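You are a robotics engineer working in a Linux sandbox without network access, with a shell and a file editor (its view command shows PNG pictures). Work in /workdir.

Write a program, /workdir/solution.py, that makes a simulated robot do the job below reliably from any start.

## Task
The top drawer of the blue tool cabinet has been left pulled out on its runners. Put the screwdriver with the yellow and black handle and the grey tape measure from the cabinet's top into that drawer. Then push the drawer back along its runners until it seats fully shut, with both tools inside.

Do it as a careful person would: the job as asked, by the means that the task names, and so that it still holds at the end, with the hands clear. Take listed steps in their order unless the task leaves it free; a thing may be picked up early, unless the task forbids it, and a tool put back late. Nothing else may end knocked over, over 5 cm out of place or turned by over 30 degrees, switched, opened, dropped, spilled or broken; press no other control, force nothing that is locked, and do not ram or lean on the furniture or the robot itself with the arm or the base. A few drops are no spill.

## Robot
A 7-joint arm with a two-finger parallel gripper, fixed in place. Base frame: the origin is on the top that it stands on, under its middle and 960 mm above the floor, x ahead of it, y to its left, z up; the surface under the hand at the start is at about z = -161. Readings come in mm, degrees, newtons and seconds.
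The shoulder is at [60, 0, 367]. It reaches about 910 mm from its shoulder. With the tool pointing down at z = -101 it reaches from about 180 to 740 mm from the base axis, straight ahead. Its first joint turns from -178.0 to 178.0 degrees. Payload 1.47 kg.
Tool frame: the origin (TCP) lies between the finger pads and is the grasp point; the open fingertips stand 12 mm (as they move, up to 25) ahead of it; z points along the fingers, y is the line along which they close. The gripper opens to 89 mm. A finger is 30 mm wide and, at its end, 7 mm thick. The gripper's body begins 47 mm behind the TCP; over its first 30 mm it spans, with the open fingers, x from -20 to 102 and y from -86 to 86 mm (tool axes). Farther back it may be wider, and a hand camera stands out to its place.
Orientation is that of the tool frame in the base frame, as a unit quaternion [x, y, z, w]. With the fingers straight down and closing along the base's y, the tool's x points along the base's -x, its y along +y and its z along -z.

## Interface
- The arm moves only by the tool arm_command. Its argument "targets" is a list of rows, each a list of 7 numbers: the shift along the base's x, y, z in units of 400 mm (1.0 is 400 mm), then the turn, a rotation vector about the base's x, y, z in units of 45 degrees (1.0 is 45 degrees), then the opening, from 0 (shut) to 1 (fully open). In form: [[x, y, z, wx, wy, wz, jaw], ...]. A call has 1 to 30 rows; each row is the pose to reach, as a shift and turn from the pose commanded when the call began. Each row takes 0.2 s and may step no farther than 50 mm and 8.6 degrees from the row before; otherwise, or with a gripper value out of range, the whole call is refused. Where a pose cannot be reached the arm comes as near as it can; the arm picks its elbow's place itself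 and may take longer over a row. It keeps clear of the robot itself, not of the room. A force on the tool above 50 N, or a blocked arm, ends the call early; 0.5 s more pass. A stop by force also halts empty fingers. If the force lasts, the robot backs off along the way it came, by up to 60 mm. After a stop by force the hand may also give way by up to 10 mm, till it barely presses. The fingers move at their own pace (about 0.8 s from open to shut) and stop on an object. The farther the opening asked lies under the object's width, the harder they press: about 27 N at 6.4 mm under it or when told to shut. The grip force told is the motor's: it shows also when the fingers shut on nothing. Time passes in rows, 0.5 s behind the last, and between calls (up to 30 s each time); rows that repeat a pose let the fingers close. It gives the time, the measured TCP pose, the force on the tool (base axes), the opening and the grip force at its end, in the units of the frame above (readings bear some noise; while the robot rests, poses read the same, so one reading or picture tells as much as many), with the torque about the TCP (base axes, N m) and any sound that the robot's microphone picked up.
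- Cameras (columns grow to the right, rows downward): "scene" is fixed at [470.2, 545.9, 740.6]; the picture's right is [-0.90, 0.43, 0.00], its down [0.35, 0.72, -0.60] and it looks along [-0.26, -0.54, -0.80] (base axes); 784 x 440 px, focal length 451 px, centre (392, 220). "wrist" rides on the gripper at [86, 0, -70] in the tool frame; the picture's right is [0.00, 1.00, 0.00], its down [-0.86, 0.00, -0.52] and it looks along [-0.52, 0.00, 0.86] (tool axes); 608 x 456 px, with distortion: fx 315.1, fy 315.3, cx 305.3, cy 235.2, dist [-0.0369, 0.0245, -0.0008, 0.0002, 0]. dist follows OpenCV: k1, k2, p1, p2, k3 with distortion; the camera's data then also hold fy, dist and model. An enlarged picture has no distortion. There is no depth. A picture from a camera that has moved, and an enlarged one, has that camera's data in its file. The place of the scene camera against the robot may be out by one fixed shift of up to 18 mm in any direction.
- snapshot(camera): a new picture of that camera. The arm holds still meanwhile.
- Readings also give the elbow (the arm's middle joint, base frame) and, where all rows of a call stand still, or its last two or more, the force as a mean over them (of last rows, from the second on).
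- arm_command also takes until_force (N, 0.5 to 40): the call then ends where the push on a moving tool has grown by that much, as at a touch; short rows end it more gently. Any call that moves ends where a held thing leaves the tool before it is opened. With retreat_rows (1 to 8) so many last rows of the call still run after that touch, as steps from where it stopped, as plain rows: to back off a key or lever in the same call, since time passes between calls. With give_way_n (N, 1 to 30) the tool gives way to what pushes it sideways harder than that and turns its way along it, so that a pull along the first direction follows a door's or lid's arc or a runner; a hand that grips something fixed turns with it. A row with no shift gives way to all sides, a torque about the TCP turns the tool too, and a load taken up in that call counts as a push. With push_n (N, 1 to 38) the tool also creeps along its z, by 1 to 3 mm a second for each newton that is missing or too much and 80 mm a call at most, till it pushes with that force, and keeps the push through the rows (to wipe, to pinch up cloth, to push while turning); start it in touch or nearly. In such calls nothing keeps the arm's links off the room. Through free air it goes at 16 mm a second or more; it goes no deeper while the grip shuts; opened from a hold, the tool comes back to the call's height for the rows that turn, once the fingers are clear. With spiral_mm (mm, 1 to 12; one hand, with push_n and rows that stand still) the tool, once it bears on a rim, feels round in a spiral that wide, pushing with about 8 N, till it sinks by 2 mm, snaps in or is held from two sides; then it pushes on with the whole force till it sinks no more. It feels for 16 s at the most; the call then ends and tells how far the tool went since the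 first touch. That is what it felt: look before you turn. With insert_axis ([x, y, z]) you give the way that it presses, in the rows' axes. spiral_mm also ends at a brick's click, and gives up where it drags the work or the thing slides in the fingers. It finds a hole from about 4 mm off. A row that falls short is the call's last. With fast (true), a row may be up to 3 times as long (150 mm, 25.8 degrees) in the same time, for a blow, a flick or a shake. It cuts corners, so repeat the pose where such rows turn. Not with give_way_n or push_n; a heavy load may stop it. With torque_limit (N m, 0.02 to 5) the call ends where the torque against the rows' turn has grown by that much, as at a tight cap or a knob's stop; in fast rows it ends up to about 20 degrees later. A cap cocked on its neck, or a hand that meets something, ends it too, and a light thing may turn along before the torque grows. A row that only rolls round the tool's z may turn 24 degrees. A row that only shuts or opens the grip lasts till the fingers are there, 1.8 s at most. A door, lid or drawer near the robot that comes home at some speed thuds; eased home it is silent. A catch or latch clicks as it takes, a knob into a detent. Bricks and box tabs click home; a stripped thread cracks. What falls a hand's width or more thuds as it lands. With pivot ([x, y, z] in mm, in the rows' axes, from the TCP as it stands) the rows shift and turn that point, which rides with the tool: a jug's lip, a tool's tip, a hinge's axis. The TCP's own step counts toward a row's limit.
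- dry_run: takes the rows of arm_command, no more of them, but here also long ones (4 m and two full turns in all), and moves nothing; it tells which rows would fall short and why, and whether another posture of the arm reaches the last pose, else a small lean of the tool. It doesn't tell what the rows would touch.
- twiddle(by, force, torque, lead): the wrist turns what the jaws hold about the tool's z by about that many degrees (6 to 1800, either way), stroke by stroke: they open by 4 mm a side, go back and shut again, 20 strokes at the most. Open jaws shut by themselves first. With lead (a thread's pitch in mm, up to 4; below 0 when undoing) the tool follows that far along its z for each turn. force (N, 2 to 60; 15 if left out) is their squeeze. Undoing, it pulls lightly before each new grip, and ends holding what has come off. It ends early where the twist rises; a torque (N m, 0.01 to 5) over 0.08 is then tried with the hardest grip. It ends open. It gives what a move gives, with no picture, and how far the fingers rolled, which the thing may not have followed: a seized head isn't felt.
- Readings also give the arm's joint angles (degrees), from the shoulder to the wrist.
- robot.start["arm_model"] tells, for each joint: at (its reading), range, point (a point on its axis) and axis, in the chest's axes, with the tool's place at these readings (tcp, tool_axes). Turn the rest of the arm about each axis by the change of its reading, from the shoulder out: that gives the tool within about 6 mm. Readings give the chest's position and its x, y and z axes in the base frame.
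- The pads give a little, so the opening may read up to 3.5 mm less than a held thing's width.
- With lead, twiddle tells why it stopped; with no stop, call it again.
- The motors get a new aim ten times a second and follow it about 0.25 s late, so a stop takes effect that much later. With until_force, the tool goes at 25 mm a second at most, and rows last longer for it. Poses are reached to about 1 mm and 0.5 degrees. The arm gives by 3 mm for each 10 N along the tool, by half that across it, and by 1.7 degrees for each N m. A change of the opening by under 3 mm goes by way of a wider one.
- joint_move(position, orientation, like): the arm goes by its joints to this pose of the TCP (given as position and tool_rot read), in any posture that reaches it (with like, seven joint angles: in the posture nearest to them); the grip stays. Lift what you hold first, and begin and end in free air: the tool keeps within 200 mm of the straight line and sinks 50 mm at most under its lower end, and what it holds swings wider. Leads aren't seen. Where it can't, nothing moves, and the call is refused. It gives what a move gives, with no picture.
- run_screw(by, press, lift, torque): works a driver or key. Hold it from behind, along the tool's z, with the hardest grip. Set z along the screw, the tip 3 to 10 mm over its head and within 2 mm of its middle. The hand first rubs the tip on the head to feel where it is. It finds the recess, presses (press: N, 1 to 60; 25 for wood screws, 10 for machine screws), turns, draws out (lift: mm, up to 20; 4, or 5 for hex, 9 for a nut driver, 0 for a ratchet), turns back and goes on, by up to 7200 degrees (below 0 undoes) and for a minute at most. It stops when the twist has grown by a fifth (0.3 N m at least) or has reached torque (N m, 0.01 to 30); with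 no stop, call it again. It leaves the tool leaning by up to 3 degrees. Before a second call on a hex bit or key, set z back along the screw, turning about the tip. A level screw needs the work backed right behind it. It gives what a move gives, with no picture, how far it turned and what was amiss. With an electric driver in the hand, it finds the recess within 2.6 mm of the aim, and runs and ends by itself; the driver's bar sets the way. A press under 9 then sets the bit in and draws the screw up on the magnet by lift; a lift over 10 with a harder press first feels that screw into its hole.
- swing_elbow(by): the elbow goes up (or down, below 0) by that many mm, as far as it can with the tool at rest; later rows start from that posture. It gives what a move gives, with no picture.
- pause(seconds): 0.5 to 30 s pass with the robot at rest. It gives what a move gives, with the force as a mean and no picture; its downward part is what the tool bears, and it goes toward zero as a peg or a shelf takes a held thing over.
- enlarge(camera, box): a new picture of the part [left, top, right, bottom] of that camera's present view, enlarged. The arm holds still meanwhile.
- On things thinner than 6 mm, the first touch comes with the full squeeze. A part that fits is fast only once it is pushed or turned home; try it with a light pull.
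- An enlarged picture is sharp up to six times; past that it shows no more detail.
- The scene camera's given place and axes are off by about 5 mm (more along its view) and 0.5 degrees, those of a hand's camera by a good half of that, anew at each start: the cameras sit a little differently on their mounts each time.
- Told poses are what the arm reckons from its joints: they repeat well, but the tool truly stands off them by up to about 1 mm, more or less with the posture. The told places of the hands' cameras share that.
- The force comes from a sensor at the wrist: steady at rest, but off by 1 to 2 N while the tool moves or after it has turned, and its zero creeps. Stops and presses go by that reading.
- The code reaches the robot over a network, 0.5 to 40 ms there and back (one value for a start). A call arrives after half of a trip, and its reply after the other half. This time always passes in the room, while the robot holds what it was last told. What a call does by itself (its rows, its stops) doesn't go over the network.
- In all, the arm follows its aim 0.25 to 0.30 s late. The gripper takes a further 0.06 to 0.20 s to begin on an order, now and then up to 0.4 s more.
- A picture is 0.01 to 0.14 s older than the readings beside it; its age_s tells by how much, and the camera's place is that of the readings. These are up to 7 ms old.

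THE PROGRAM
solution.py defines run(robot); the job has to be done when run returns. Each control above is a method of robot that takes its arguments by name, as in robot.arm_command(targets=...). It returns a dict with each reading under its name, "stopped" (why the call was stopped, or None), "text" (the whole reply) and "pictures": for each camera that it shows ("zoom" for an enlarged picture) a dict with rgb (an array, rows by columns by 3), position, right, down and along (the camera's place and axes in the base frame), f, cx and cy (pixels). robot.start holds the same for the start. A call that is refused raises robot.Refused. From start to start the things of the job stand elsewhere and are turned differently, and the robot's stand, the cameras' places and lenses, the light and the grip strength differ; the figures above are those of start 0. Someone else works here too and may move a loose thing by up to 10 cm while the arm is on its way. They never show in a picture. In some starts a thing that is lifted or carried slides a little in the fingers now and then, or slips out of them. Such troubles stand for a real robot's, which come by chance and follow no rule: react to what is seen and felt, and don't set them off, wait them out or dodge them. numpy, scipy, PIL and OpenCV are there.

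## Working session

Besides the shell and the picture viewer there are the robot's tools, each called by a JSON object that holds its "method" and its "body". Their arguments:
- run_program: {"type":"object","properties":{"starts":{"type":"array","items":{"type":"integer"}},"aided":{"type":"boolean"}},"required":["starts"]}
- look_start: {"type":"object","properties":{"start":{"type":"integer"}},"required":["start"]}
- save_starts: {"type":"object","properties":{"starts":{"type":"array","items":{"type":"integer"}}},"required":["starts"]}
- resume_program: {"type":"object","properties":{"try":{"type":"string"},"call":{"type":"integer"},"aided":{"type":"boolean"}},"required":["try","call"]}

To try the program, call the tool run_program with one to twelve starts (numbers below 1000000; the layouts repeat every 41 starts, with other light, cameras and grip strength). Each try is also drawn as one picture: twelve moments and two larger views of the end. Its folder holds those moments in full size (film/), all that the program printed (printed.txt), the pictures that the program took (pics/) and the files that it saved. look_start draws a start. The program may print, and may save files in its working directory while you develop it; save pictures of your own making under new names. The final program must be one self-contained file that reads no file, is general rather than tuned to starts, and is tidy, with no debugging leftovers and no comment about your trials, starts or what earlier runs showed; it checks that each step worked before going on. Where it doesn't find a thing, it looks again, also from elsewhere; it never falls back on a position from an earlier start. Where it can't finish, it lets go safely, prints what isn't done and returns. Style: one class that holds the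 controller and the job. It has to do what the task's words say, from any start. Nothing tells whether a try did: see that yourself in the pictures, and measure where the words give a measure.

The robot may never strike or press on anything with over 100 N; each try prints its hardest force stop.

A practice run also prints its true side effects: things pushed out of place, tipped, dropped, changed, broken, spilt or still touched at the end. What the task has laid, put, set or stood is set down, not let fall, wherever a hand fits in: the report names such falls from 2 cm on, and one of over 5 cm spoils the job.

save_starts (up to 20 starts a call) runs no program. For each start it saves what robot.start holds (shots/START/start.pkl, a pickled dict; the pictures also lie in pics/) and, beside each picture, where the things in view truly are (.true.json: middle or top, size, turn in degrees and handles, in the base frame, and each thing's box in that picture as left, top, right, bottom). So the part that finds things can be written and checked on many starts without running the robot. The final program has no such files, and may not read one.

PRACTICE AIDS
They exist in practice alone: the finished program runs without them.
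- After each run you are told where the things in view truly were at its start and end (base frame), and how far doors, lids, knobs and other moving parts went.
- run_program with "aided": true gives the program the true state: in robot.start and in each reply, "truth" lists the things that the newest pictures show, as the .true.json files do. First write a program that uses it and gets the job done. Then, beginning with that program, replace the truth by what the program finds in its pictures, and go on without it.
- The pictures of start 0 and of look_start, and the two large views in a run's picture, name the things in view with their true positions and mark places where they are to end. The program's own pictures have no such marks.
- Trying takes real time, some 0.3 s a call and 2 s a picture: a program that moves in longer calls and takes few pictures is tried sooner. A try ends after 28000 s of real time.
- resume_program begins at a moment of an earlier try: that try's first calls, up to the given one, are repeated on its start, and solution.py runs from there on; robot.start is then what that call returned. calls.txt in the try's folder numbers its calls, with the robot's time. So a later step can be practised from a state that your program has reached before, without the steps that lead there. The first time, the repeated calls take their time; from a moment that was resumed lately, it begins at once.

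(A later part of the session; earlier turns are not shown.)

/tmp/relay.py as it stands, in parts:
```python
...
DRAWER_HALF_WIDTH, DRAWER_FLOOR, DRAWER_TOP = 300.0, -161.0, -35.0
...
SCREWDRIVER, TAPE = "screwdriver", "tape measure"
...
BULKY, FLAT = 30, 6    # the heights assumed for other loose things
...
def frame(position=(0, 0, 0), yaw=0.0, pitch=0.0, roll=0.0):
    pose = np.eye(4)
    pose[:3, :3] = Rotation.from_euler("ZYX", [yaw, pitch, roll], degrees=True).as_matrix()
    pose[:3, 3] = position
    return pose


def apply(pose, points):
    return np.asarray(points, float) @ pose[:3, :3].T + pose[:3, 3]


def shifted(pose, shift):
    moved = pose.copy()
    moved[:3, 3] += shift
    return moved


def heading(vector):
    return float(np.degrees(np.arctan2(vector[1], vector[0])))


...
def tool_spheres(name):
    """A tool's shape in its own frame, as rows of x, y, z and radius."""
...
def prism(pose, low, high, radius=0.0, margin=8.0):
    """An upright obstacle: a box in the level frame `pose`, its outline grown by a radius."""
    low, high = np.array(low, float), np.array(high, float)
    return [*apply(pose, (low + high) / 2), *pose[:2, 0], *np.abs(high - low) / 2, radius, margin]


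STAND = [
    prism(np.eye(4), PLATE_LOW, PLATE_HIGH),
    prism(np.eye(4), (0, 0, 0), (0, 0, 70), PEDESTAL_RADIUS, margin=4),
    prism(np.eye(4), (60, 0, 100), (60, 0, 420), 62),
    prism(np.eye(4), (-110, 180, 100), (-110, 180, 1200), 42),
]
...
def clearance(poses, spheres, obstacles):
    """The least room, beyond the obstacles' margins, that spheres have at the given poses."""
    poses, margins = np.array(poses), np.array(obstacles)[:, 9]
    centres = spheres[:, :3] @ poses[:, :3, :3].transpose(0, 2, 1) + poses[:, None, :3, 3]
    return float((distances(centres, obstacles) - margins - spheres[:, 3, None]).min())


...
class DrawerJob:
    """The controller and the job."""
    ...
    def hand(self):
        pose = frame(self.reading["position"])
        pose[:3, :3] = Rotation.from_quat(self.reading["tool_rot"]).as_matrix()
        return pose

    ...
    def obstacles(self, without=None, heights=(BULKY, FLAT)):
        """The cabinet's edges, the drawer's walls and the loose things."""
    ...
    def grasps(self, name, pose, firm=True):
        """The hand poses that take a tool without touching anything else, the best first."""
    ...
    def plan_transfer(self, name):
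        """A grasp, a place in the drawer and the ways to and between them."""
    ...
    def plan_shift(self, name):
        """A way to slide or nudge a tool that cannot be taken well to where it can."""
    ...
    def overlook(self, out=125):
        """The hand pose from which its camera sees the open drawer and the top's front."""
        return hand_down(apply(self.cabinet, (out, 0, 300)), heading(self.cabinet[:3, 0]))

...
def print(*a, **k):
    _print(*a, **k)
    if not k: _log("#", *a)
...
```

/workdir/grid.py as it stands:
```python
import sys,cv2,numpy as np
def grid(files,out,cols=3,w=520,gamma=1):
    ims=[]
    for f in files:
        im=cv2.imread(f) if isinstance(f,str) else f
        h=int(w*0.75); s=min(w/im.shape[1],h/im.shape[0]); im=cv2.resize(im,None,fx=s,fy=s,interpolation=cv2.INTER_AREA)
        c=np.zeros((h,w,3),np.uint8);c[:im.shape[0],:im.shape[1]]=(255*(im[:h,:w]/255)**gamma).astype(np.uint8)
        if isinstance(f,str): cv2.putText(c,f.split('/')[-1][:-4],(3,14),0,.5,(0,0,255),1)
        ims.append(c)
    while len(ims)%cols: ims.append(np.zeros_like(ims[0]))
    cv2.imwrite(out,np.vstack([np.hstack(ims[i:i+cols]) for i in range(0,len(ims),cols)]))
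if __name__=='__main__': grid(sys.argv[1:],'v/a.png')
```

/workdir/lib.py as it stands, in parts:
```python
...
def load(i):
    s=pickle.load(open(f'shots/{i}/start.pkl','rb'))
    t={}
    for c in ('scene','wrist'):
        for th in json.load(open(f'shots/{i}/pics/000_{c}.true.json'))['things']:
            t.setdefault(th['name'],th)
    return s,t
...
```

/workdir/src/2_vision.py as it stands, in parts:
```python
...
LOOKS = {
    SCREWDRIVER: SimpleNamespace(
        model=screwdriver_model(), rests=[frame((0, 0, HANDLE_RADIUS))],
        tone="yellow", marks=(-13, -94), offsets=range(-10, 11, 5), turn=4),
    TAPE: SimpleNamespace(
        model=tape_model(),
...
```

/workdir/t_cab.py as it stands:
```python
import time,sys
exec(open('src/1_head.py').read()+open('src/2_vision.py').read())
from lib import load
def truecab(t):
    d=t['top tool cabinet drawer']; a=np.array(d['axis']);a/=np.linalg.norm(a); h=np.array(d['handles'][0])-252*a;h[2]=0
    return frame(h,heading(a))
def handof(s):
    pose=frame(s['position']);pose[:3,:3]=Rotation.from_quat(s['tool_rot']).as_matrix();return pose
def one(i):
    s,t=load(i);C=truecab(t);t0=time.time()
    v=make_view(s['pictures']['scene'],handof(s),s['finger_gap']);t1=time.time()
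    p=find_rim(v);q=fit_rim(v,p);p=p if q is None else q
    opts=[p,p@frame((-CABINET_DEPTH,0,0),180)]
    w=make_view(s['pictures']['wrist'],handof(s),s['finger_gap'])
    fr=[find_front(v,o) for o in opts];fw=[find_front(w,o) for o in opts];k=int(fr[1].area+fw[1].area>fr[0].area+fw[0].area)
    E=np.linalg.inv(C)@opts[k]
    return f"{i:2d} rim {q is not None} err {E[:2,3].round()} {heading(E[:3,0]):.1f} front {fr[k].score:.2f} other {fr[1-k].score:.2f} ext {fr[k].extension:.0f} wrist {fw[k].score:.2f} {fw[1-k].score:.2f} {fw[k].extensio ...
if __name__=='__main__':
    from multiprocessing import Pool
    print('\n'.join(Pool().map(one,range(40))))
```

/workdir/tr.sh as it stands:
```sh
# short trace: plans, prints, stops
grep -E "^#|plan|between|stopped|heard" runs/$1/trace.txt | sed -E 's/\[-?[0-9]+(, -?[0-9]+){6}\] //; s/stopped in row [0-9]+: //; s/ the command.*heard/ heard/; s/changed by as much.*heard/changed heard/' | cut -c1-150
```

{"method": "run_program", "body": {"starts": [68,69,70,71,72,73,74,75,76,77,78,79]}}

```text
start 68: the program ran to its end; ended at 176 s after 104 calls; force stops 0; side effects: none; picture: runs/023_start68/film.png
truly, at the start (base frame, mm): cross screwdriver middle [408.0, 23.0, 15.0], turned -25.0 degrees; top tool cabinet drawer middle [459.0, 176.0, -119.0], slid to 220.0 (shut 0.0, open 375.0); tape measure middle [253.0, -60.0, 33.0], turned 128.0 degrees; hex key middle [287.0, 266.0, -159.0], turned 132.0 degrees; hex key set middle [478.0, 214.0, -147.0], turned 144.0 degrees; hex key middle [358.0, 115.0, -159.0], turned 168.0 degrees
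truly, at the end (base frame, mm): top tool cabinet drawer middle [303.0, 21.0, -119.0], slid to -0.0 (shut 0.0, open 375.0)
truly, parts that move: top tool cabinet drawer slides from 0 (shut) to 375 (open) mm: 220 at the start, -0 to 220 on the way, -0 at the end
The tape measure slipped out of the fingers; looking for it.
The tape measure slipped out of the fingers; looking for it.
Both tools are in the drawer and it is shut.

start 69: the program ran to its end; ended at 145 s after 71 calls; force stops 0; side effects: none; picture: runs/023_start69/film.png
truly, at the start (base frame, mm): cross screwdriver middle [71.0, 281.0, 15.0], turned 5.0 degrees; top tool cabinet drawer middle [200.0, 449.0, -119.0], slid to 220.0 (shut 0.0, open 375.0); tape measure middle [286.0, 172.0, 33.0], turned -115.0 degrees; hex key middle [15.0, 392.0, -159.0], turned 177.0 degrees
truly, at the end (base frame, mm): cross screwdriver middle [16.0, 224.0, 15.0], turned 1.0 degrees; top tool cabinet drawer middle [200.0, 449.0, -119.0], slid to 220.1 (shut 0.0, open 375.0); tape measure middle [29.0, 439.0, -128.0], turned -151.0 degrees; hex key set middle [186.0, 489.0, -147.0], turned -171.0 degrees
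truly, parts that move: top tool cabinet drawer slides from 0 (shut) to 375 (open) mm: 220 at the start, 220 to 220.1 on the way, 220.1 at the end
The screwdriver is not between the fingers; looking again.
The tape measure slipped out of the fingers; looking for it.
Not done: the screwdriver could not be put into the drawer, which is left open.

start 70: the program ran to its end; ended at 169 s after 85 calls; force stops 0; side effects: none; picture: runs/023_start70/film.png
truly, at the start (base frame, mm): cross screwdriver middle [131.0, -162.0, 15.0], turned -158.0 degrees; top tool cabinet drawer middle [318.0, 105.0, -119.0], slid to 220.0 (shut 0.0, open 375.0); tape measure middle [234.0, -324.0, 33.0], turned 166.0 degrees; insulating tape middle [160.0, -372.0, 10.0], turned 135.0 degrees
truly, at the end (base frame, mm): top tool cabinet drawer middle [162.0, -50.0, -119.0], slid to -0.0 (shut 0.0, open 375.0)
truly, parts that move: top tool cabinet drawer slides from 0 (shut) to 375 (open) mm: 220 at the start, -0 to 220 on the way, -0 at the end
Both tools are in the drawer and it is shut.

start 71: the program ran to its end; ended at 113 s after 59 calls; force stops 0; side effects: none; picture: runs/023_start71/film.png
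truly, at the start (base frame, mm): cross screwdriver middle [392.0, -96.0, 15.0], turned 148.0 degrees; top tool cabinet drawer middle [353.0, 141.0, -119.0], slid to 220.0 (shut 0.0, open 375.0); tape measure middle [257.0, -156.0, 33.0], turned -102.0 degrees; hex key set middle [372.0, 179.0, -147.0], turned 144.0 degrees
truly, at the end (base frame, mm): top tool cabinet drawer middle [197.0, -15.0, -119.0], slid to -0.0 (shut 0.0, open 375.0)
truly, parts that move: top tool cabinet drawer slides from 0 (shut) to 375 (open) mm: 220 at the start, -0 to 220 on the way, -0 at the end
Both tools are in the drawer and it is shut.

start 72: the program ran to its end; ended at 119 s after 62 calls; force stops 0; side effects: none; picture: runs/023_start72/film.png
truly, at the start (base frame, mm): cross screwdriver middle [172.0, 156.0, 15.0], turned 160.0 degrees; top tool cabinet drawer middle [388.0, 247.0, -119.0], slid to 220.0 (shut 0.0, open 375.0); tape measure middle [345.0, -106.0, 33.0], turned -112.0 degrees; hex key set middle [407.0, 285.0, -147.0], turned 144.0 degrees; hex key middle [287.0, 186.0, -159.0], turned 168.0 degrees
truly, at the end (base frame, mm): top tool cabinet drawer middle [233.0, 91.0, -119.0], slid to -0.0 (shut 0.0, open 375.0)
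truly, parts that move: top tool cabinet drawer slides from 0 (shut) to 375 (open) mm: 220 at the start, -0 to 220 on the way, -0 at the end
Both tools are in the drawer and it is shut.

start 73: the program ran to its end; ended at 148 s after 86 calls; force stops 0; side effects: none; picture: runs/023_start73/film.png
truly, at the start (base frame, mm): cross screwdriver middle [218.0, -23.0, 15.0], turned -145.0 degrees; top tool cabinet drawer middle [449.0, 0.0, -119.0], slid to 220.0 (shut 0.0, open 375.0); tape measure middle [216.0, -186.0, 33.0], turned 86.0 degrees; hex key middle [392.0, 185.0, -159.0], turned 87.0 degrees
truly, at the end (base frame, mm): top tool cabinet drawer middle [229.0, 0.0, -119.0], slid to -0.0 (shut 0.0, open 375.0)
truly, parts that move: top tool cabinet drawer slides from 0 (shut) to 375 (open) mm: 220 at the start, -0 to 220 on the way, -0 at the end; second tool cabinet drawer slides from 0 (shut) to 375 (open) mm: 0 at the start, 0 to 0 on the way, 0 at the end
Both tools are in the drawer and it is shut.

start 74: the program ran to its end; ended at 125 s after 65 calls; force stops 0; side effects: none; picture: runs/023_start74/film.png
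truly, at the start (base frame, mm): cross screwdriver middle [310.0, 100.0, 15.0], turned -57.0 degrees; top tool cabinet drawer middle [200.0, 449.0, -119.0], slid to 220.0 (shut 0.0, open 375.0); tape measure middle [377.0, -42.0, 33.0], turned -10.0 degrees; insulating tape middle [460.0, -55.0, 10.0], turned -180.0 degrees
truly, at the end (base frame, mm): top tool cabinet drawer middle [200.0, 229.0, -119.0], slid to -0.0 (shut 0.0, open 375.0)
truly, parts that move: top tool cabinet drawer slides from 0 (shut) to 375 (open) mm: 220 at the start, -0 to 220 on the way, -0 at the end
Both tools are in the drawer and it is shut.

start 75: the program ran to its end; ended at 132 s after 72 calls; force stops 0; side effects: none; picture: runs/023_start75/film.png
truly, at the start (base frame, mm): cross screwdriver middle [293.0, -87.0, 15.0], turned -56.0 degrees; top tool cabinet drawer middle [353.0, 141.0, -119.0], slid to 220.0 (shut 0.0, open 375.0); tape measure middle [171.0, -191.0, 33.0], turned 113.0 degrees
truly, at the end (base frame, mm): top tool cabinet drawer middle [197.0, -15.0, -119.0], slid to -0.0 (shut 0.0, open 375.0)
truly, parts that move: top tool cabinet drawer slides from 0 (shut) to 375 (open) mm: 220 at the start, -0 to 220 on the way, -0 at the end
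The screwdriver is not between the fingers; looking again.
Both tools are in the drawer and it is shut.

start 76: the program ran to its end; ended at 376 s after 219 calls; force stops 0; side effects: none; picture: runs/023_start76/film.png
truly, at the start (base frame, mm): cross screwdriver middle [464.0, 214.0, 15.0], turned 107.0 degrees; top tool cabinet drawer middle [200.0, 449.0, -119.0], slid to 220.0 (shut 0.0, open 375.0); tape measure middle [278.0, 248.0, 33.0], turned -12.0 degrees
truly, at the end (base frame, mm): top tool cabinet drawer middle [200.0, 229.0, -119.0], slid to -0.0 (shut 0.0, open 375.0)
truly, parts that move: top tool cabinet drawer slides from 0 (shut) to 375 (open) mm: 220 at the start, -0 to 220 on the way, -0 at the end
The screwdriver slipped out of the fingers; looking for it.
The screwdriver is not between the fingers; looking again.
The screwdriver is not between the fingers; looking again.
The tape measure slipped out of the fingers; looking for it.
The tape measure slipped out of the fingers; looking for it.
Both tools are in the drawer and it is shut.

start 77: the program ran to its end; ended at 122 s after 70 calls; force stops 0; side effects: none; picture: runs/023_start77/film.png
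truly, at the start (base frame, mm): cross screwdriver middle [172.0, 222.0, 15.0], turned 42.0 degrees; top tool cabinet drawer middle [200.0, 449.0, -119.0], slid to 220.0 (shut 0.0, open 375.0); tape measure middle [352.0, 178.0, 33.0], turned 103.0 degrees; insulating tape middle [359.0, 0.0, 10.0], turned 180.0 degrees; hex key middle [172.0, 335.0, -159.0], turned -147.0 degrees
truly, at the end (base frame, mm): top tool cabinet drawer middle [200.0, 229.0, -119.0], slid to -0.0 (shut 0.0, open 375.0)
truly, parts that move: top tool cabinet drawer slides from 0 (shut) to 375 (open) mm: 220 at the start, -0 to 220 on the way, -0 at the end
The screwdriver is not between the fingers; looking again.
Both tools are in the drawer and it is shut.

start 78: the program ran to its end; ended at 114 s after 61 calls; force stops 0; side effects: none; picture: runs/023_start78/film.png
truly, at the start (base frame, mm): cross screwdriver middle [275.0, -378.0, 15.0], turned -82.0 degrees; top tool cabinet drawer middle [449.0, -200.0, -119.0], slid to 220.0 (shut 0.0, open 375.0); tape measure middle [184.0, -93.0, 33.0], turned -6.0 degrees; hex key middle [335.0, -172.0, -159.0], turned 123.0 degrees; insulating tape middle [0.0, -315.0, 10.0], turned 90.0 degrees; hex key set middle [489.0, -186.0, -147.0], turned 99.0 degrees
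truly, at the end (base frame, mm): top tool cabinet drawer middle [229.0, -200.0, -119.0], slid to -0.0 (shut 0.0, open 375.0)
truly, parts that move: top tool cabinet drawer slides from 0 (shut) to 375 (open) mm: 220 at the start, -0 to 220 on the way, -0 at the end; second tool cabinet drawer slides from 0 (shut) to 375 (open) mm: 0 at the start, 0 to 0 on the way, 0 at the end
Both tools are in the drawer and it is shut.

start 79: the program ran to its end; ended at 117 s after 61 calls; force stops 0; side effects: none; picture: runs/023_start79/film.png
truly, at the start (base frame, mm): cross screwdriver middle [262.0, -83.0, 15.0], turned 82.0 degrees; top tool cabinet drawer middle [399.0, -50.0, -119.0], slid to 220.0 (shut 0.0, open 375.0); tape measure middle [118.0, -262.0, 33.0], turned -105.0 degrees; hex key set middle [439.0, -36.0, -147.0], turned 99.0 degrees
truly, at the end (base frame, mm): top tool cabinet drawer middle [179.0, -50.0, -119.0], slid to -0.0 (shut 0.0, open 375.0)
truly, parts that move: top tool cabinet drawer slides from 0 (shut) to 375 (open) mm: 220 at the start, -0 to 220 on the way, -0 at the end
Both tools are in the drawer and it is shut.
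```

```bash
cd /workdir && sh tr.sh 023_start69; echo; sed -n 1,60p runs/023_start69/trace.txt | cut -c1-170; echo; sh tr.sh 023_start76
```

```text
     plan plan_transfer screwdriver 0.3s None
     plan plan_shift screwdriver 9.7s ('cost 4.1', 'slide', array([130.,  10.,   0.]))
     plan plan_transfer screwdriver 0.3s None
     plan plan_shift screwdriver 9.4s ('cost 4.1', 'slide', array([130.,  11.,   0.]))
       between screwdriver -0.51 [24.   1.5]
# The screwdriver is not between the fingers; looking again.
     plan plan_transfer screwdriver 0.2s None
     plan plan_shift screwdriver 9.4s None
     plan plan_transfer tape measure 1.3s ('cost 0.6', 'put', array([ 103., -100., -108.]))
     plan plan_transfer tape measure 1.3s ('cost 0.6', 'put', array([ 102., -100., -108.]))
       between tape measure 0.65 [1.8 1. ]
   . arm 11 74.8 [306.7, 450.5, 101.5] F [0.1, -0.4, -0.3] gap 0.0 the held thing left the tool; heard: thud
# The tape measure slipped out of the fingers; looking for it.
     plan plan_transfer tape measure 1.2s ('cost 1.9', 'put', array([  92.,  173., -109.]))
     plan plan_transfer tape measure 1.2s ('cost 2.0', 'put', array([  92.,  173., -109.]))
       between tape measure 0.91 [3.2 1.5]
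   . arm 13 112.7 [34.1, 440.9, -103.6] F [-0.3, -0.2, -3.1] gap 32.0 the force on the tool changed by as much a
     plan plan_transfer screwdriver 0.2s None
     plan plan_shift screwdriver 8.7s None
     plan plan_transfer screwdriver 0.2s None
     plan plan_shift screwdriver 7.9s None
# Not done: the screwdriver could not be put into the drawer, which is left open.

   . joi 0 3.5 [190.9, 497.2, 300.1] F [-1.4, -0.7, 1.2] gap 88.9 [73, 10, 3, 109, 0, 61, -14] 
   . snapshot 0
       screw 0 0.78 [ 76. 286.  16.] 7
       screw -161 0.11 [ 158.  587. -146.] 102
       tape  0 0.36 [289. 174.  33.] -109
   . arm 9 8.2 [313.8, 191.2, 222.8] F [-1.5, -1.2, 1.5] gap 88.9 [50, -21, -14, 156, -7, 45, 6] 
   . snapshot 1
       screw 0 0.80 [ 78. 278.  16.] 4
       tape  0 0.78 [285. 172.  33.] -116
     plan plan_transfer screwdriver 0.3s None
     plan plan_shift screwdriver 9.7s ('cost 4.1', 'slide', array([130.,  10.,   0.]))
   . arm 7 21.1 [157.5, 285.0, 98.1] F [-1.2, -1.2, 1.6] gap 34.1 [61, 2, 10, 163, -3, 14, 69] 
   . snapshot 2
       screw 0 0.69 [ 74. 279.  16.] 5
     plan plan_transfer screwdriver 0.3s None
     plan plan_shift screwdriver 9.4s ('cost 4.1', 'slide', array([130.,  11.,   0.]))
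   . arm 3 32.6 [153.5, 285.8, 97.9] F [-1.3, -1.3, 1.7] gap 34.1 [61, 2, 10, 163, 0, 14, 67] 
   . arm 14 35.9 [154.1, 285.7, 27.5] F [0.2, 0.1, 0.1] gap 34.1 [70, 22, -1, 160, -10, -1, 74] 
   . snapshot 3
       between screwdriver -0.51 [24.   1.5]
# The screwdriver is not between the fingers; looking again.
   . arm 4 37.4 [153.8, 286.2, 97.6] F [0.2, 0.0, -0.3] gap 34.1 [62, 3, 9, 163, -2, 14, 68] 
   . snapshot 4
   . arm 13 41.2 [75.3, 308.9, 206.0] F [1.0, 0.0, -0.5] gap 34.1 [78, -20, 10, 159, 5, 41, -4] 
   . arm 1 42.6 [75.6, 308.9, 206.2] F [0.7, 0.3, -0.6] gap 88.4 [78, -20, 10, 159, 5, 41, -4] 
   . snapshot 5
       screw 0 0.88 [ 18. 228.  16.] 3
       tape  0 0.18 [286. 175.  33.] -117
     plan plan_transfer screwdriver 0.2s None
     plan plan_shift screwdriver 9.4s None
   . arm 6 56.0 [206.9, 473.1, 299.6] F [0.1, 0.3, -0.5] gap 88.4 [69, 6, 4, 114, 0, 59, -16] 
   . snapshot 6
       screw 0 0.53 [ 23. 229.  16.] 4
       tape  0 0.41 [289. 175.  33.] -110
     plan plan_transfer tape measure 1.3s ('cost 0.6', 'put', array([ 103., -100., -108.]))
   . arm 9 61.9 [289.1, 175.5, 123.5] F [0.5, 0.3, -0.6] gap 61.6 [54, -7, -18, 166, -6, 21, -29] 
   . snapshot 7
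       tape  0 0.90 [285. 173.  33.] -115
     plan plan_transfer tape measure 1.3s ('cost 0.6', 'put', array([ 102., -100., -108.]))
   . arm 1 64.7 [285.0, 172.2, 123.5] F [0.0, 0.4, 0.2] gap 61.6 [52, -7, -17, 167, -6, 21, -23] 
   . arm 15 68.4 [285.3, 172.5, 53.1] F [-0.2, -0.5, -0.1] gap 61.6 [46, 14, -4, 164, 15, 2, -38] 
   . snapshot 8
       between tape measure 0.65 [1.8 1. ]
   . arm 1 69.9 [285.3, 172.5, 53.1] F [-0.3, -0.3, -0.1] gap 32.0 [46, 14, -4, 164, 15, 2, -38] 
   . arm 4 71.2 [285.0, 172.4, 102.0] F [0.1, -0.4, -2.8] gap 32.0 [54, -1, -17, 167, -1, 15, -27] 
   . arm 11 74.8 [306.7, 450.5, 101.5] F [0.1, -0.4, -0.3] gap 0.0 [77, 30, -15, 118, 14, 33, 32] stopped in row 11: the held thing left the tool; the command heard: thud
# The tape measure slipped out of the fingers; looking for it.
   . arm 1 76.1 [306.7, 450.5, 101.4] F [0.0, -0.5, -0.3] gap 48.4 [77, 30, -15, 118, 14, 33, 32] 
   . arm 6 78.0 [321.2, 476.8, 190.5] F [0.3, -0.6, -0.4] gap 48.4 [69, 24, -9, 110, 5, 47, -3] 
   . arm 1 79.4 [321.1, 476.7, 190.3] F [0.1, -0.2, -0.2] gap 88.4 [69, 24, -9, 110, 4, 47, -3] 
   . snapshot 9
       screw 0 0.73 [ 24. 229.  16.] 3
       screw -161 0.11 [ 199.  592. -146.] 94
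       tape  -161 0.66 [ 316.  426. -128.] -152
     plan plan_transfer tape measure 1.2s ('cost 1.9', 'put', array([  92.,  173., -109.]))
   . arm 8 84.7 [348.6, 444.3, 20.9] F [0.2, -0.3, 0.4] gap 62.4 [60, 56, -9, 85, 20, 63, 13] 
   . arm 14 88.2 [347.7, 443.8, -46.1] F [0.1, 0.3, -0.1] gap 62.4 [59, 66, -7, 79, 20, 60, 12] 
   . snapshot 10
       tape  -161 0.99 [ 312.  425. -128.] -152
     plan plan_transfer tape measure 1.2s ('cost 2.0', 'put', array([  92.,  173., -109.]))

     plan plan_transfer screwdriver 0.7s ('cost 1.4', 'put', array([ 104., -199., -134.]))
     plan plan_transfer screwdriver 0.7s ('cost 1.4', 'put', array([ 104., -199., -134.]))
       between screwdriver 0.52 [0.7 0. ]
   . arm 16 28.2 [396.2, 451.3, -90.8] F [-0.2, -0.5, -0.4] gap 0.0 the held thing left the tool; the command
# The screwdriver slipped out of the fingers; looking for it.
     plan plan_transfer screwdriver 0.2s None
     plan plan_shift screwdriver 4.9s ('cost 3.4', 'slide', array([-20.,  15.,   0.]))
     plan plan_transfer screwdriver 0.2s None
     plan plan_shift screwdriver 4.5s ('cost 4.6', 'slide', array([30., 40.,  0.]))
     plan plan_transfer screwdriver 0.2s None
     plan plan_shift screwdriver 4.7s ('cost 4.3', 'slide', array([ 3., 25.,  0.]))
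       between screwdriver 0.28 [6. 1.]
# The screwdriver is not between the fingers; looking again.
     plan plan_transfer screwdriver 0.2s None
     plan plan_shift screwdriver 4.8s ('cost 4.6', 'slide', array([-21.,  14.,   0.]))
     plan plan_transfer screwdriver 0.2s None
     plan plan_shift screwdriver 5.1s ('cost 4.9', 'slide', array([14., 20.,  0.]))
     plan plan_transfer screwdriver 0.2s None
     plan plan_shift screwdriver 4.6s ('cost 4.9', 'slide', array([ 2., 25.,  0.]))
       between screwdriver 0.26 [3.5 0.5]
     plan plan_transfer screwdriver 0.6s ('cost 3.9', 'put', array([ 102., -183., -129.]))
     plan plan_transfer screwdriver 0.2s None
     plan plan_shift screwdriver 3.9s ('cost 5.3', 'slide', array([45., 22.,  0.]))
       between screwdriver 0.19 [5. 1.]
# The screwdriver is not between the fingers; looking again.
     plan plan_transfer screwdriver 0.2s None
     plan plan_shift screwdriver 5.0s ('cost 5.6', 'slide', array([16., 19.,  0.]))
     plan plan_transfer screwdriver 0.7s ('cost 3.8', 'put', array([ 101., -186., -127.]))
     plan plan_transfer screwdriver 0.7s ('cost 3.7', 'put', array([ 101., -186., -127.]))
     plan plan_transfer screwdriver 0.7s ('cost 4.5', 'put', array([ 103., -168., -129.]))
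       between screwdriver 0.15 [4.2 0.5]
   . arm 13 251.9 [365.3, 451.3, -128.9] F [-0.3, 0.2, 0.1] gap 27.5 the force on the tool changed by as much 
     plan plan_transfer tape measure 0.7s ('cost 0.6', 'put', array([ 103.,  140., -108.]))
     plan plan_transfer tape measure 0.7s ('cost 0.6', 'put', array([ 103.,  140., -108.]))
       between tape measure 0.69 [1.1 1.5]
   . arm 4 285.3 [276.5, 250.0, 101.2] F [-0.3, 0.1, -0.1] gap 0.0 the held thing left the tool; the commande
# The tape measure slipped out of the fingers; looking for it.
     plan plan_transfer tape measure 0.7s ('cost 0.6', 'put', array([ 103.,  140., -108.]))
     plan plan_transfer tape measure 0.7s ('cost 0.6', 'put', array([ 103.,  140., -108.]))
       between tape measure 0.70 [2.  2.5]
   . arm 12 305.1 [165.4, 387.3, 100.7] F [-0.7, -0.2, -0.5] gap 0.0 the held thing left the tool; the commande
# The tape measure slipped out of the fingers; looking for it.
     plan plan_transfer tape measure 0.7s ('cost 2.6', 'put', array([ 103.,  200., -108.]))
     plan plan_transfer tape measure 0.7s ('cost 2.6', 'put', array([ 103.,  200., -108.]))
       between tape measure 0.70 [0.  1.5]
   . arm 13 339.2 [-2.4, 450.7, -107.5] F [0.1, 0.1, -2.2] gap 32.0 the force on the tool changed by as much 
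   . arm 21 373.4 [138.3, 399.7, -49.8] F [0.0, 0.7, -0.4] gap 0.0 the force on the tool changed heard: click
# Both tools are in the drawer and it is shut.
```

View /workdir/runs/023_start69/film.png

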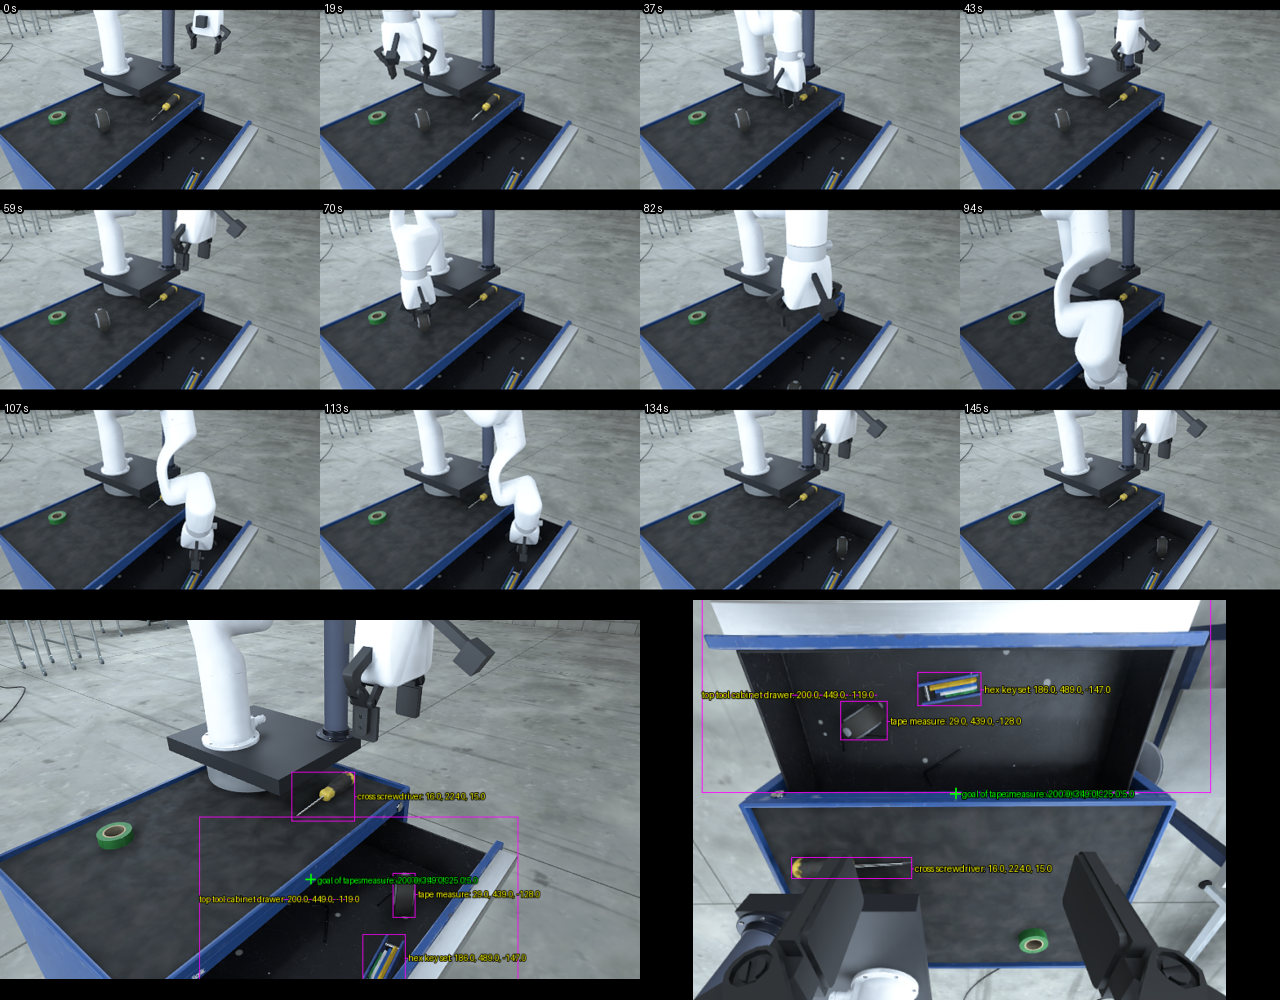

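```bash
cd /workdir && cat t_drawer.py; cat dev_plan.py | head -60; ls shots | head -50 | tr '\n' ' '; ls shots/0; cat shots/0/pics/*scene*true.json | head -60
```

```text
# offline: which fallen poses in the drawer can be planned
import sys,types,time,pickle
exec(''.join(open('src/%s.py'%n).read() for n in ('1_head','2_vision','3_class','4_sight','5_job')))
from lib import load
def cab(i):
    s,T=load(i); d=T['top tool cabinet drawer']
    c=np.array(d['centre'][:2]); 
    exec(open('t_cab.py').read().split("def one")[0].split('def truecab')[1].join(['def truecab','']),globals())
    return truecab(T)
try: CABS=pickle.load(open('cabs.pkl','rb'))
except Exception:
    CABS=[cab(i) for i in range(40)]; pickle.dump(CABS,open('cabs.pkl','wb'))
def job(C):
    J=DrawerJob(types.SimpleNamespace(start={})); J.cabinet,J.extension=C,220.
    o=J.overlook(); J.reading={'position':o[:3,3],'tool_rot':Rotation.from_matrix(o[:3,:3]).as_quat(),'finger_gap':89}
    J.reachable=lambda legs:True
    box=lambda x,y,yaw,a,b,h:prism(C@frame((x,y,DRAWER_FLOOR),yaw),(-a,-b,0),(a,b,h),margin=6 if h==BULKY else 2)
    J.clutter={(DRAWER_FLOOR,BULKY):[box(139,13,99,55,23,BULKY)],(DRAWER_FLOOR,FLAT):[box(45,185,87,42,14,FLAT),box(-10,28,123,42,14,FLAT)]}
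    return J
if __name__=='__main__':
    rng=np.random.default_rng(1); N=int(sys.argv[2]) if len(sys.argv)>2 else 10
    for kind in sys.argv[1]:
        name,rest={'s':(SCREWDRIVER,0),'u':(TAPE,0),'l':(TAPE,1)}[kind]
        line=kind+' '
        for x in (0,20,40,60,80,110,140,165):
            res=''
            while len(res)<N:
                J=job(CABS[rng.integers(40)])
                pose=J.cabinet@frame((x,rng.uniform(-230,230),DRAWER_FLOOR),rng.uniform(0,360))@LOOKS[name].rests[rest]
                if kind=='s': pose=pose@frame((42,0,0))
                if strain(hand_down(pose[:3,3],heading(outward(pose))))>.5: continue
                if clearance([pose],tool_spheres(name),J.obstacles(heights=[BULKY]))<-6: continue
                J.tools[name]=pose
                res+='T' if J.plan_transfer(name) else p.act.__name__[0] if (p:=J.plan_shift(name)) else 'g' if J.grasps(name,pose) else '-'
            line+=f' {x}:'+''.join(sorted(res))
        print(line,flush=True)
# offline look at the planner, arm assumed to reach
import sys,time
exec(open('src/1_head.py').read()+open('src/3_class.py').read())
from lib import load
def setup(i):
    s,t=load(i)
    J=DrawerJob(SimpleNamespace(start=s))
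    d=t['top tool cabinet drawer']; a=np.array(d['axis']);a/=np.linalg.norm(a); h=np.array(d['handles'][0])-252*a;h[2]=0
    J.cabinet=frame(h,heading(a));J.extension=220
    J.tools={SCREWDRIVER:frame(np.array(t['cross screwdriver']['centre'])+[0,0,.5],t['cross screwdriver']['yaw']),TAPE:frame(t['tape measure']['centre'],t['tape measure']['yaw'])}
    J.clutter=[prism(J.cabinet@frame((139,13,-161),99),(-52,-18,0),(52,18,28))]
    J.reachable=lambda legs:True
    J.reading=dict(s);T=hand_down(apply(J.cabinet,(100,0,250)),heading(a));J.reading['position']=T[:3,3];J.reading['tool_rot']=Rotation.from_matrix(T[:3,:3]).as_quat()
    return J
if __name__=='__main__':
  for i in (map(int,sys.argv[1:]) if sys.argv[1:] else range(40)):
    J=setup(i)
    for n in (SCREWDRIVER,TAPE):
        t0=time.time();P=J.plan(n)
        if P is None: print(i,n,'NONE',len(J.grasps(n)));continue
        g=P.grasp;tool=P.place.hand@g.held
        print(i,n[:4],'cost %.1f w%d'%(g.cost,g.width),'held',g.held[:3,3].round(),'lean %.0f'%np.degrees(np.arccos(-g.hand[2,2])),'tw %.0f'%twist(g.hand),'| place',J.in_cabinet(tool).round(),'%.0f'%wrap(heading(tool[:3,0])-heading(J.cabinet[:3,0])),'c %.1f'%P.place.cost,'carry z %.0f n%d'%(P.carry[-1][2,3],len(P.carry)),'%.1fs'%(time.time()-t0))
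        J.tools[n]=tool
0 1 10 11 12 13 14 15 16 17 18 19 2 20 21 22 23 24 25 26 27 28 29 3 30 31 32 33 34 35 36 37 38 39 4 5 6 7 8 9 pics
start.pkl
{"time_s": 0.0, "things": [{"name": "cross screwdriver", "centre": [218.0, 208.0, 15.0], "size": [204.0, 34.0, 31.0], "yaw": -30.0, "tilt": 0, "foot_top_z": [0.0, 31.0], "handles": [[169.0, 236.0, 15.0]], "box": [386, 268, 500, 287]}, {"name": "top tool cabinet drawer", "centre": [459.0, 176.0, -119.0], "handles": [[567.0, 284.0, -48.0]], "moves": "slides", "axis": [0.71, 0.71, 0.0], "now": 220.0, "shut_open": [0.0, 375.0], "box": [125, 236, 491, 440]}, {"name": "tape measure", "centre": [354.0, -95.0, 33.0], "size": [72.0, 32.0, 67.0], "yaw": 10.0, "tilt": 1, "foot_top_z": [0.0, 67.0], "box": [297, 162, 334, 201]}, {"name": "hex key set", "centre": [478.0, 214.0, -147.0], "size": [105.0, 36.0, 28.0], "yaw": 144.0, "tilt": 0, "foot_top_z": [-161.0, -133.0], "box": [290, 352, 348, 384]}, {"name": "insulating tape", "centre": [218.0, -218.0, 10.0], "size": [62.0, 62.0, 19.0], "yaw": 135.0, "tilt": 0, "foot_top_z": [0.0, 19.0], "box": [340, 120, 367, 144]}, {"name": "hex key", "centre": [358.0, 115.0, -159.0], "size": [95.0, 36.0, 5.0], "yaw": 168.0, "tilt": 0, "foot_top_z": [-161.0, -156.0], "handles": [[371.0, 128.0, -159.0]], "box": [336, 293, 380, 317]}]}
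```

```bash
cd /workdir && cat > t_top.py <<'E'
# offline: tools moved by up to 10 cm on the top: is there a chain of plans
import sys,types,time,pickle,os
exec(''.join(open('src/%s.py'%n).read() for n in ('1_head','2_vision','3_class','4_sight','5_job')))
from lib import load
CABS=pickle.load(open('cabs.pkl','rb'))
def job(i):
    s,t=load(i);C=CABS[i]
    J=DrawerJob(types.SimpleNamespace(start={})); J.cabinet,J.extension=C,220.
    o=J.overlook(); J.reading={'position':o[:3,3],'tool_rot':Rotation.from_matrix(o[:3,:3]).as_quat(),'finger_gap':89}
    J.reachable=lambda legs:True
    box=lambda x,y,yaw,a,b,h:prism(C@frame((x,y,DRAWER_FLOOR),yaw),(-a,-b,0),(a,b,h),margin=6 if h==BULKY else 2)
    J.clutter={(DRAWER_FLOOR,BULKY):[box(139,13,99,55,23,BULKY)],(DRAWER_FLOOR,FLAT):[box(45,185,87,42,14,FLAT),box(-10,28,123,42,14,FLAT)]}
    if 'insulating tape' in t: J.clutter[0.0,BULKY]=[prism(frame((*t['insulating tape']['centre'][:2],0)),(-33,-33,0),(33,33,30),margin=6)]
    J.tools={SCREWDRIVER:frame(np.array(t['cross screwdriver']['centre'])+[0,0,.5],t['cross screwdriver']['yaw']),TAPE:frame(t['tape measure']['centre'],t['tape measure']['yaw'])}
    return J
def chain(J,name,verbose=False):
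    out=''
    for _ in range(8):
        if J.plan_transfer(name): return out+'T'
        p=J.plan_shift(name)
        if not p: return out+'-'
        out+=p.act.__name__[0]; sh=p.shift
        if verbose: print('   ',p.act.__name__,sh.round(),p.grasp.hand[:3,2].round(2))
        if out[-1]=='n' and name==SCREWDRIVER:
            ax=J.tools[name][:3,0]; al=(sh@ax)*ax; sh=al+(sh-al)*.5
        J.tools[name]=shifted(J.tools[name],sh)
    return out+'!'
def cases(N,seed):
    rng=np.random.default_rng(seed)
    for i in range(40):
        for name in LOOKS:
            k=0;tries=0
            while k<N and tries<100:
                tries+=1
                J=job(i);a=rng.uniform(0,360);d=rng.uniform(60,100)
                p=J.tools[name];p=frame(p[:3,3]+apply(frame(yaw=a),(d,0,0)),heading(p[:3,0])+rng.uniform(-10,10))
                if clearance([p],tool_spheres(name),STAND+J.obstacles(name))<-5: continue
                q=apply(np.linalg.inv(J.cabinet)@p,tool_spheres(name)[:,:3])
                if q[:,0].max()>-15 or q[:,0].min()<-450 or abs(q[:,1]).max()>330: continue
                k+=1;J.tools[name]=p
                yield i,name,p,J
if __name__=='__main__':
    if sys.argv[1]=='hard':
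        H=[(i,n,p) for i,n,p,J in cases(int(sys.argv[2]),1) if not J.grasps(n,p)]
        pickle.dump(H,open('hard.pkl','wb'));print(len(H),'of',80*int(sys.argv[2]),sum(n==TAPE for _,n,_ in H),'tape')
    else:
        H=pickle.load(open('hard.pkl','rb'));bad=[]
        for k,(i,n,p) in enumerate(H):
            if sys.argv[2:] and str(k) not in sys.argv[2:]: continue
            J=job(i);J.tools[n]=p;t=time.time();r=chain(J,n,bool(sys.argv[2:]))
            print(k,i,n[:4],p[:2,3].round(),round(heading(p[:3,0])),r,'%.0fs'%(time.time()-t),flush=True)
E
OMP_NUM_THREADS=1 timeout 550 python3 t_top.py hard 8
```

```text
36 of 640 7 tape
```

```bash
cd /workdir && OMP_NUM_THREADS=1 timeout 570 python3 t_top.py run
```

```text
0 0 scre [154. 201.] -28 sT 6s
1 1 scre [175. 188.] 93 sT 7s
2 1 scre [168. 221.] 103 sT 8s
3 1 scre [110. 106.] 106 - 5s
4 4 scre [  28. -162.] -150 sT 7s
5 6 tape [ 138. -101.] 106 sT 3s
6 7 scre [168.  25.] 70 sT 5s
7 7 scre [148. -69.] 61 sT 7s
8 7 scre [136. -83.] 55 sT 6s
9 7 scre [116. -64.] 56 - 5s
10 14 tape [134. 163.] -101 sT 3s
11 19 scre [180.  27.] 58 sT 6s
12 19 scre [153. -81.] 59 sT 6s
13 19 scre [159. -60.] 65 sT 6s
14 19 scre [166. -56.] 54 sT 6s
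15 22 tape [-32. 204.] -171 sT 5s
16 22 tape [-28. 221.] 175 sT 6s
17 22 tape [ -3. 203.] -173 - 3s
18 24 scre [137. 231.] -5 sT 11s
19 25 tape [  79. -110.] -151 - 3s
20 25 tape [  75. -147.] -153 sT 5s
21 28 scre [ 25. 224.] -1 - 8s
22 28 scre [123. 207.] 7 sT 9s
23 28 scre [  2. 216.] 2 - 7s
24 28 scre [  2. 284.] 4 sT 8s
25 28 scre [ 17. 224.] 3 - 8s
26 28 scre [105. 200.] -1 sT 8s
27 28 scre [ 20. 243.] 9 - 8s
28 29 scre [  35. -144.] -149 sT 6s
29 29 scre [  35. -165.] -158 sT 7s
30 29 scre [  40. -191.] -151 sT 9s
31 36 scre [110. 230.] 42 sT 7s
32 36 scre [100. 188.] 40 sT 6s
33 36 scre [130. 178.] 39 sT 6s
34 38 scre [174. -72.] 78 sT 6s
35 39 scre [274. 196.] 22 sT 7s
```

```bash
cd /workdir && sed -n 20,150p runs/023_start76/trace.txt | sed -E 's/\[-?[0-9]+(, -?[0-9]+){6}\] //' | cut -c1-130
```

```text
# The screwdriver slipped out of the fingers; looking for it.
   . arm 1 29.5 [396.6, 451.7, -90.0] F [0.1, 0.2, 0.3] gap 46.5 
   . arm 10 32.1 [396.5, 451.1, -40.1] F [-0.3, 0.0, -0.3] gap 46.5 
   . arm 6 34.0 [396.0, 451.6, 89.9] F [0.2, 0.1, -0.1] gap 46.5 
   . arm 17 37.9 [414.2, 475.6, 190.2] F [-0.2, -0.1, -0.1] gap 46.5 
   . arm 1 39.3 [414.5, 475.5, 190.1] F [0.0, -0.1, 0.1] gap 88.8 
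   . snapshot 3
       screw -161 0.85 [ 325.  387. -146.] 142
       tape  0 0.55 [276. 250.  33.] -10
     plan plan_transfer screwdriver 0.2s None
     plan plan_shift screwdriver 4.9s ('cost 3.4', 'slide', array([-20.,  15.,   0.]))
   . arm 17 50.4 [264.5, 435.3, 20.4] F [0.1, 0.7, 0.3] gap 34.0 
   . arm 17 54.3 [262.9, 435.0, -62.7] F [-0.2, 0.2, -0.3] gap 34.0 
   . snapshot 4
       screw -161 0.36 [ 321.  385. -146.] 143
   . arm 19 59.3 [338.1, 410.3, 120.3] F [-0.5, 0.1, -0.1] gap 34.0 
   . arm 1 60.9 [338.1, 410.2, 120.3] F [0.0, 0.0, 0.1] gap 88.8 
   . snapshot 5
       screw -161 0.77 [ 324.  387. -146.] 143
       tape  0 0.66 [275. 250.  33.] -14
     plan plan_transfer screwdriver 0.2s None
     plan plan_shift screwdriver 4.5s ('cost 4.6', 'slide', array([30., 40.,  0.]))
   . arm 17 71.2 [299.6, 416.9, 19.7] F [0.1, 0.0, -0.2] gap 34.0 
   . arm 17 75.1 [298.7, 416.7, -61.2] F [0.1, 0.0, 0.3] gap 34.0 
   . snapshot 6
       screw -161 0.44 [ 323.  384. -146.] 142
     plan plan_transfer screwdriver 0.2s None
     plan plan_shift screwdriver 4.7s ('cost 4.3', 'slide', array([ 3., 25.,  0.]))
   . arm 22 85.6 [267.7, 439.1, 100.7] F [0.0, 0.1, 0.0] gap 34.0 
   . arm 14 89.1 [250.6, 450.3, -62.0] F [0.1, 0.1, -0.2] gap 34.0 
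   . arm 1 89.8 [250.7, 452.0, -59.4] F [0.0, -0.1, -0.3] gap 34.0 
   . arm 15 93.4 [257.3, 436.1, -129.4] F [-0.1, 0.0, 0.1] gap 34.0 
   . snapshot 7
       between screwdriver 0.28 [6. 1.]
   . arm 1 94.9 [257.2, 436.3, -128.8] F [-0.1, 0.0, 2.5] gap 0.0 
   . arm 1 96.0 [257.4, 436.6, -129.4] F [-0.2, -0.5, -0.1] gap 34.0 
# The screwdriver is not between the fingers; looking again.
   . arm 4 97.4 [249.9, 450.5, -61.2] F [-0.1, -0.4, 0.2] gap 34.0 
   . snapshot 8
       screw -161 0.48 [ 330.  385. -146.] 146
     plan plan_transfer screwdriver 0.2s None
     plan plan_shift screwdriver 4.8s ('cost 4.6', 'slide', array([-21.,  14.,   0.]))
   . arm 22 107.6 [272.6, 429.0, 100.4] F [-0.3, -0.4, -0.1] gap 34.0 
   . arm 14 111.1 [283.0, 417.2, -61.5] F [0.3, -0.3, 0.1] gap 34.0 
   . arm 1 111.8 [284.8, 416.9, -64.9] F [-0.1, 0.3, -0.1] gap 34.0 
   . snapshot 9
       screw -161 0.31 [ 322.  383. -146.] 146
   . arm 19 116.5 [339.4, 407.2, 120.1] F [-0.4, 0.2, -0.2] gap 34.0 
   . arm 1 117.9 [339.1, 407.3, 120.2] F [-0.1, 0.3, 0.2] gap 88.8 
   . snapshot 10
       screw -161 0.77 [ 324.  387. -146.] 145
       tape  0 0.64 [275. 251.  33.] -13
     plan plan_transfer screwdriver 0.2s None
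     plan plan_shift screwdriver 5.1s ('cost 4.9', 'slide', array([14., 20.,  0.]))
   . arm 17 128.8 [281.2, 427.5, 19.8] F [-0.3, 0.4, 0.0] gap 33.5 
   . arm 17 132.8 [281.4, 427.2, -60.0] F [-0.3, 0.3, -0.2] gap 33.5 
   . snapshot 11
       screw -161 0.42 [ 322.  384. -146.] 145
     plan plan_transfer screwdriver 0.2s None
     plan plan_shift screwdriver 4.6s ('cost 4.9', 'slide', array([ 2., 25.,  0.]))
   . arm 9 140.7 [280.4, 425.0, -60.7] F [0.1, 0.0, 0.0] gap 33.5 
   . arm 1 141.6 [279.6, 425.1, -60.7] F [0.1, 0.1, -0.3] gap 33.5 
   . arm 15 145.1 [287.6, 411.0, -128.4] F [0.2, -0.1, 0.4] gap 33.5 
   . snapshot 12
       between screwdriver 0.26 [3.5 0.5]
   . arm 1 146.6 [287.8, 411.1, -128.6] F [0.2, 0.6, 0.3] gap 6.0 
   . arm 3 148.2 [289.5, 435.4, -128.9] F [0.0, -0.7, -0.1] gap 6.0 
   . arm 1 149.3 [289.4, 435.3, -129.0] F [0.1, 0.2, -0.2] gap 34.0 
   . arm 4 150.8 [281.4, 450.2, -60.3] F [0.2, -0.2, -0.4] gap 34.0 
   . snapshot 13
       screw -161 0.35 [ 324.  407. -146.] 145
   . arm 19 155.8 [341.5, 433.1, 120.2] F [0.2, 0.0, 0.1] gap 34.0 
   . arm 1 157.1 [341.6, 432.4, 120.1] F [0.1, 0.0, 0.2] gap 88.8 
   . snapshot 14
       screw -161 0.78 [ 326.  409. -146.] 144
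       tape  0 0.64 [275. 250.  33.] -13
     plan plan_transfer screwdriver 0.6s ('cost 3.9', 'put', array([ 102., -183., -129.]))
   . arm 18 163.4 [295.8, 431.0, 19.5] F [0.1, -0.1, 0.3] gap 58.8 
   . arm 19 167.7 [294.9, 430.5, -71.9] F [0.1, 0.0, -0.1] gap 58.8 
   . snapshot 15
       screw -161 0.58 [ 330.  408. -146.] 146
     plan plan_transfer screwdriver 0.2s None
     plan plan_shift screwdriver 3.9s ('cost 5.3', 'slide', array([45., 22.,  0.]))
   . arm 22 177.5 [295.8, 431.0, 99.4] F [0.1, 0.1, 0.0] gap 34.0 
   . arm 14 180.9 [296.7, 431.4, -71.4] F [0.4, 0.3, -0.2] gap 34.0 
   . arm 4 182.2 [296.3, 429.6, -55.8] F [0.1, 0.2, 0.0] gap 34.0 
   . arm 15 185.8 [296.6, 430.7, -126.8] F [0.0, 0.3, 0.2] gap 34.0 
   . snapshot 16
       between screwdriver 0.19 [5. 1.]
   . arm 1 187.5 [297.3, 432.0, -125.3] F [-0.1, 0.4, 3.0] gap 0.0 
   . arm 1 188.8 [296.5, 430.1, -126.5] F [0.3, 0.1, 0.1] gap 34.0 
# The screwdriver is not between the fingers; looking again.
   . arm 4 190.3 [296.8, 430.6, -56.1] F [0.3, 0.3, -0.3] gap 34.0 
   . snapshot 17
       screw -161 0.40 [ 324.  405. -146.] 141
     plan plan_transfer screwdriver 0.2s None
     plan plan_shift screwdriver 5.0s ('cost 5.6', 'slide', array([16., 19.,  0.]))
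   . arm 9 198.8 [277.5, 442.4, -56.3] F [-0.1, 0.0, 0.3] gap 34.0 
   . arm 1 199.6 [277.5, 442.4, -56.2] F [0.4, -0.3, 0.2] gap 34.0 
   . snapshot 18
       screw -161 0.38 [ 322.  405. -146.] 141
   . arm 19 204.7 [339.1, 430.4, 120.2] F [0.1, 0.2, 0.4] gap 34.0 
   . arm 1 206.0 [338.9, 431.2, 119.9] F [-0.1, 0.1, -0.1] gap 88.8 
   . snapshot 19
       screw -161 0.80 [ 325.  406. -146.] 139
       tape  0 0.63 [275. 250.  33.] -12
     plan plan_transfer screwdriver 0.7s ('cost 3.8', 'put', array([ 101., -186., -127.]))
   . arm 17 212.2 [315.3, 427.3, 21.0] F [0.2, 0.4, 0.0] gap 58.8 
   . arm 17 216.1 [313.6, 426.0, -64.1] F [0.0, 0.0, 0.2] gap 58.8 
   . snapshot 20
       screw -161 0.35 [ 323.  405. -146.] 140
   . arm 19 221.1 [340.0, 429.5, 119.7] F [0.0, 0.0, -0.1] gap 58.8 
   . arm 1 222.2 [340.0, 429.5, 119.6] F [-0.1, 0.2, 0.0] gap 88.8 
   . snapshot 21
       screw -161 0.80 [ 325.  407. -146.] 139
       tape  0 0.65 [274. 250.  33.] -12
     plan plan_transfer screwdriver 0.7s ('cost 3.7', 'put', array([ 101., -186., -127.]))
   . arm 17 228.6 [313.9, 428.0, 20.3] F [0.2, 0.0, 0.0] gap 58.8 
   . arm 17 232.6 [314.1, 427.9, -63.8] F [0.2, -0.4, 0.0] gap 58.8 
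   . snapshot 22
       screw -161 0.36 [ 323.  405. -146.] 140
     plan plan_transfer screwdriver 0.7s ('cost 4.5', 'put', array([ 103., -168., -129.]))
   . arm 9 236.4 [307.7, 418.6, -63.9] F [0.3, 0.0, 0.2] gap 58.8 
   . arm 1 237.1 [308.1, 418.9, -65.0] F [-0.1, -0.1, 0.0] gap 58.8 
   . arm 15 240.7 [329.7, 400.5, -129.3] F [0.1, 0.0, -0.2] gap 58.8 
   . snapshot 23
       between screwdriver 0.15 [4.2 0.5]
   . arm 1 242.2 [329.4, 400.8, -129.0] F [0.5, 0.1, -0.1] gap 27.5 
   . arm 2 243.2 [329.1, 399.9, -119.5] F [0.1, -0.1, -1.2] gap 27.5 
   . arm 15 247.5 [365.0, 451.6, -80.8] F [-0.1, 0.0, -1.1] gap 27.5 
   . arm 6 249.4 [364.9, 451.3, -109.4] F [-0.1, -0.2, -1.0] gap 27.5 
```

```bash
cd /workdir && OMP_NUM_THREADS=1 python3 t_over.py 023_start76:5:d 023_start76:6:d 023_start76:7:d 023_start76:16:d 023_start76:20:d 023_start76:12:d
```

```text
023_start76:5:d screwdriver 0.77 [ 324.  387. -146.]
023_start76:6:d screwdriver 0.44 [ 323.  384. -146.]
023_start76:7:d screwdriver 0.28 [ 329.  384. -146.]
023_start76:16:d screwdriver 0.19 [ 325.  408. -146.]
023_start76:20:d screwdriver 0.35 [ 323.  405. -146.]
023_start76:12:d screwdriver 0.24 [ 321.  283. -146.]
```

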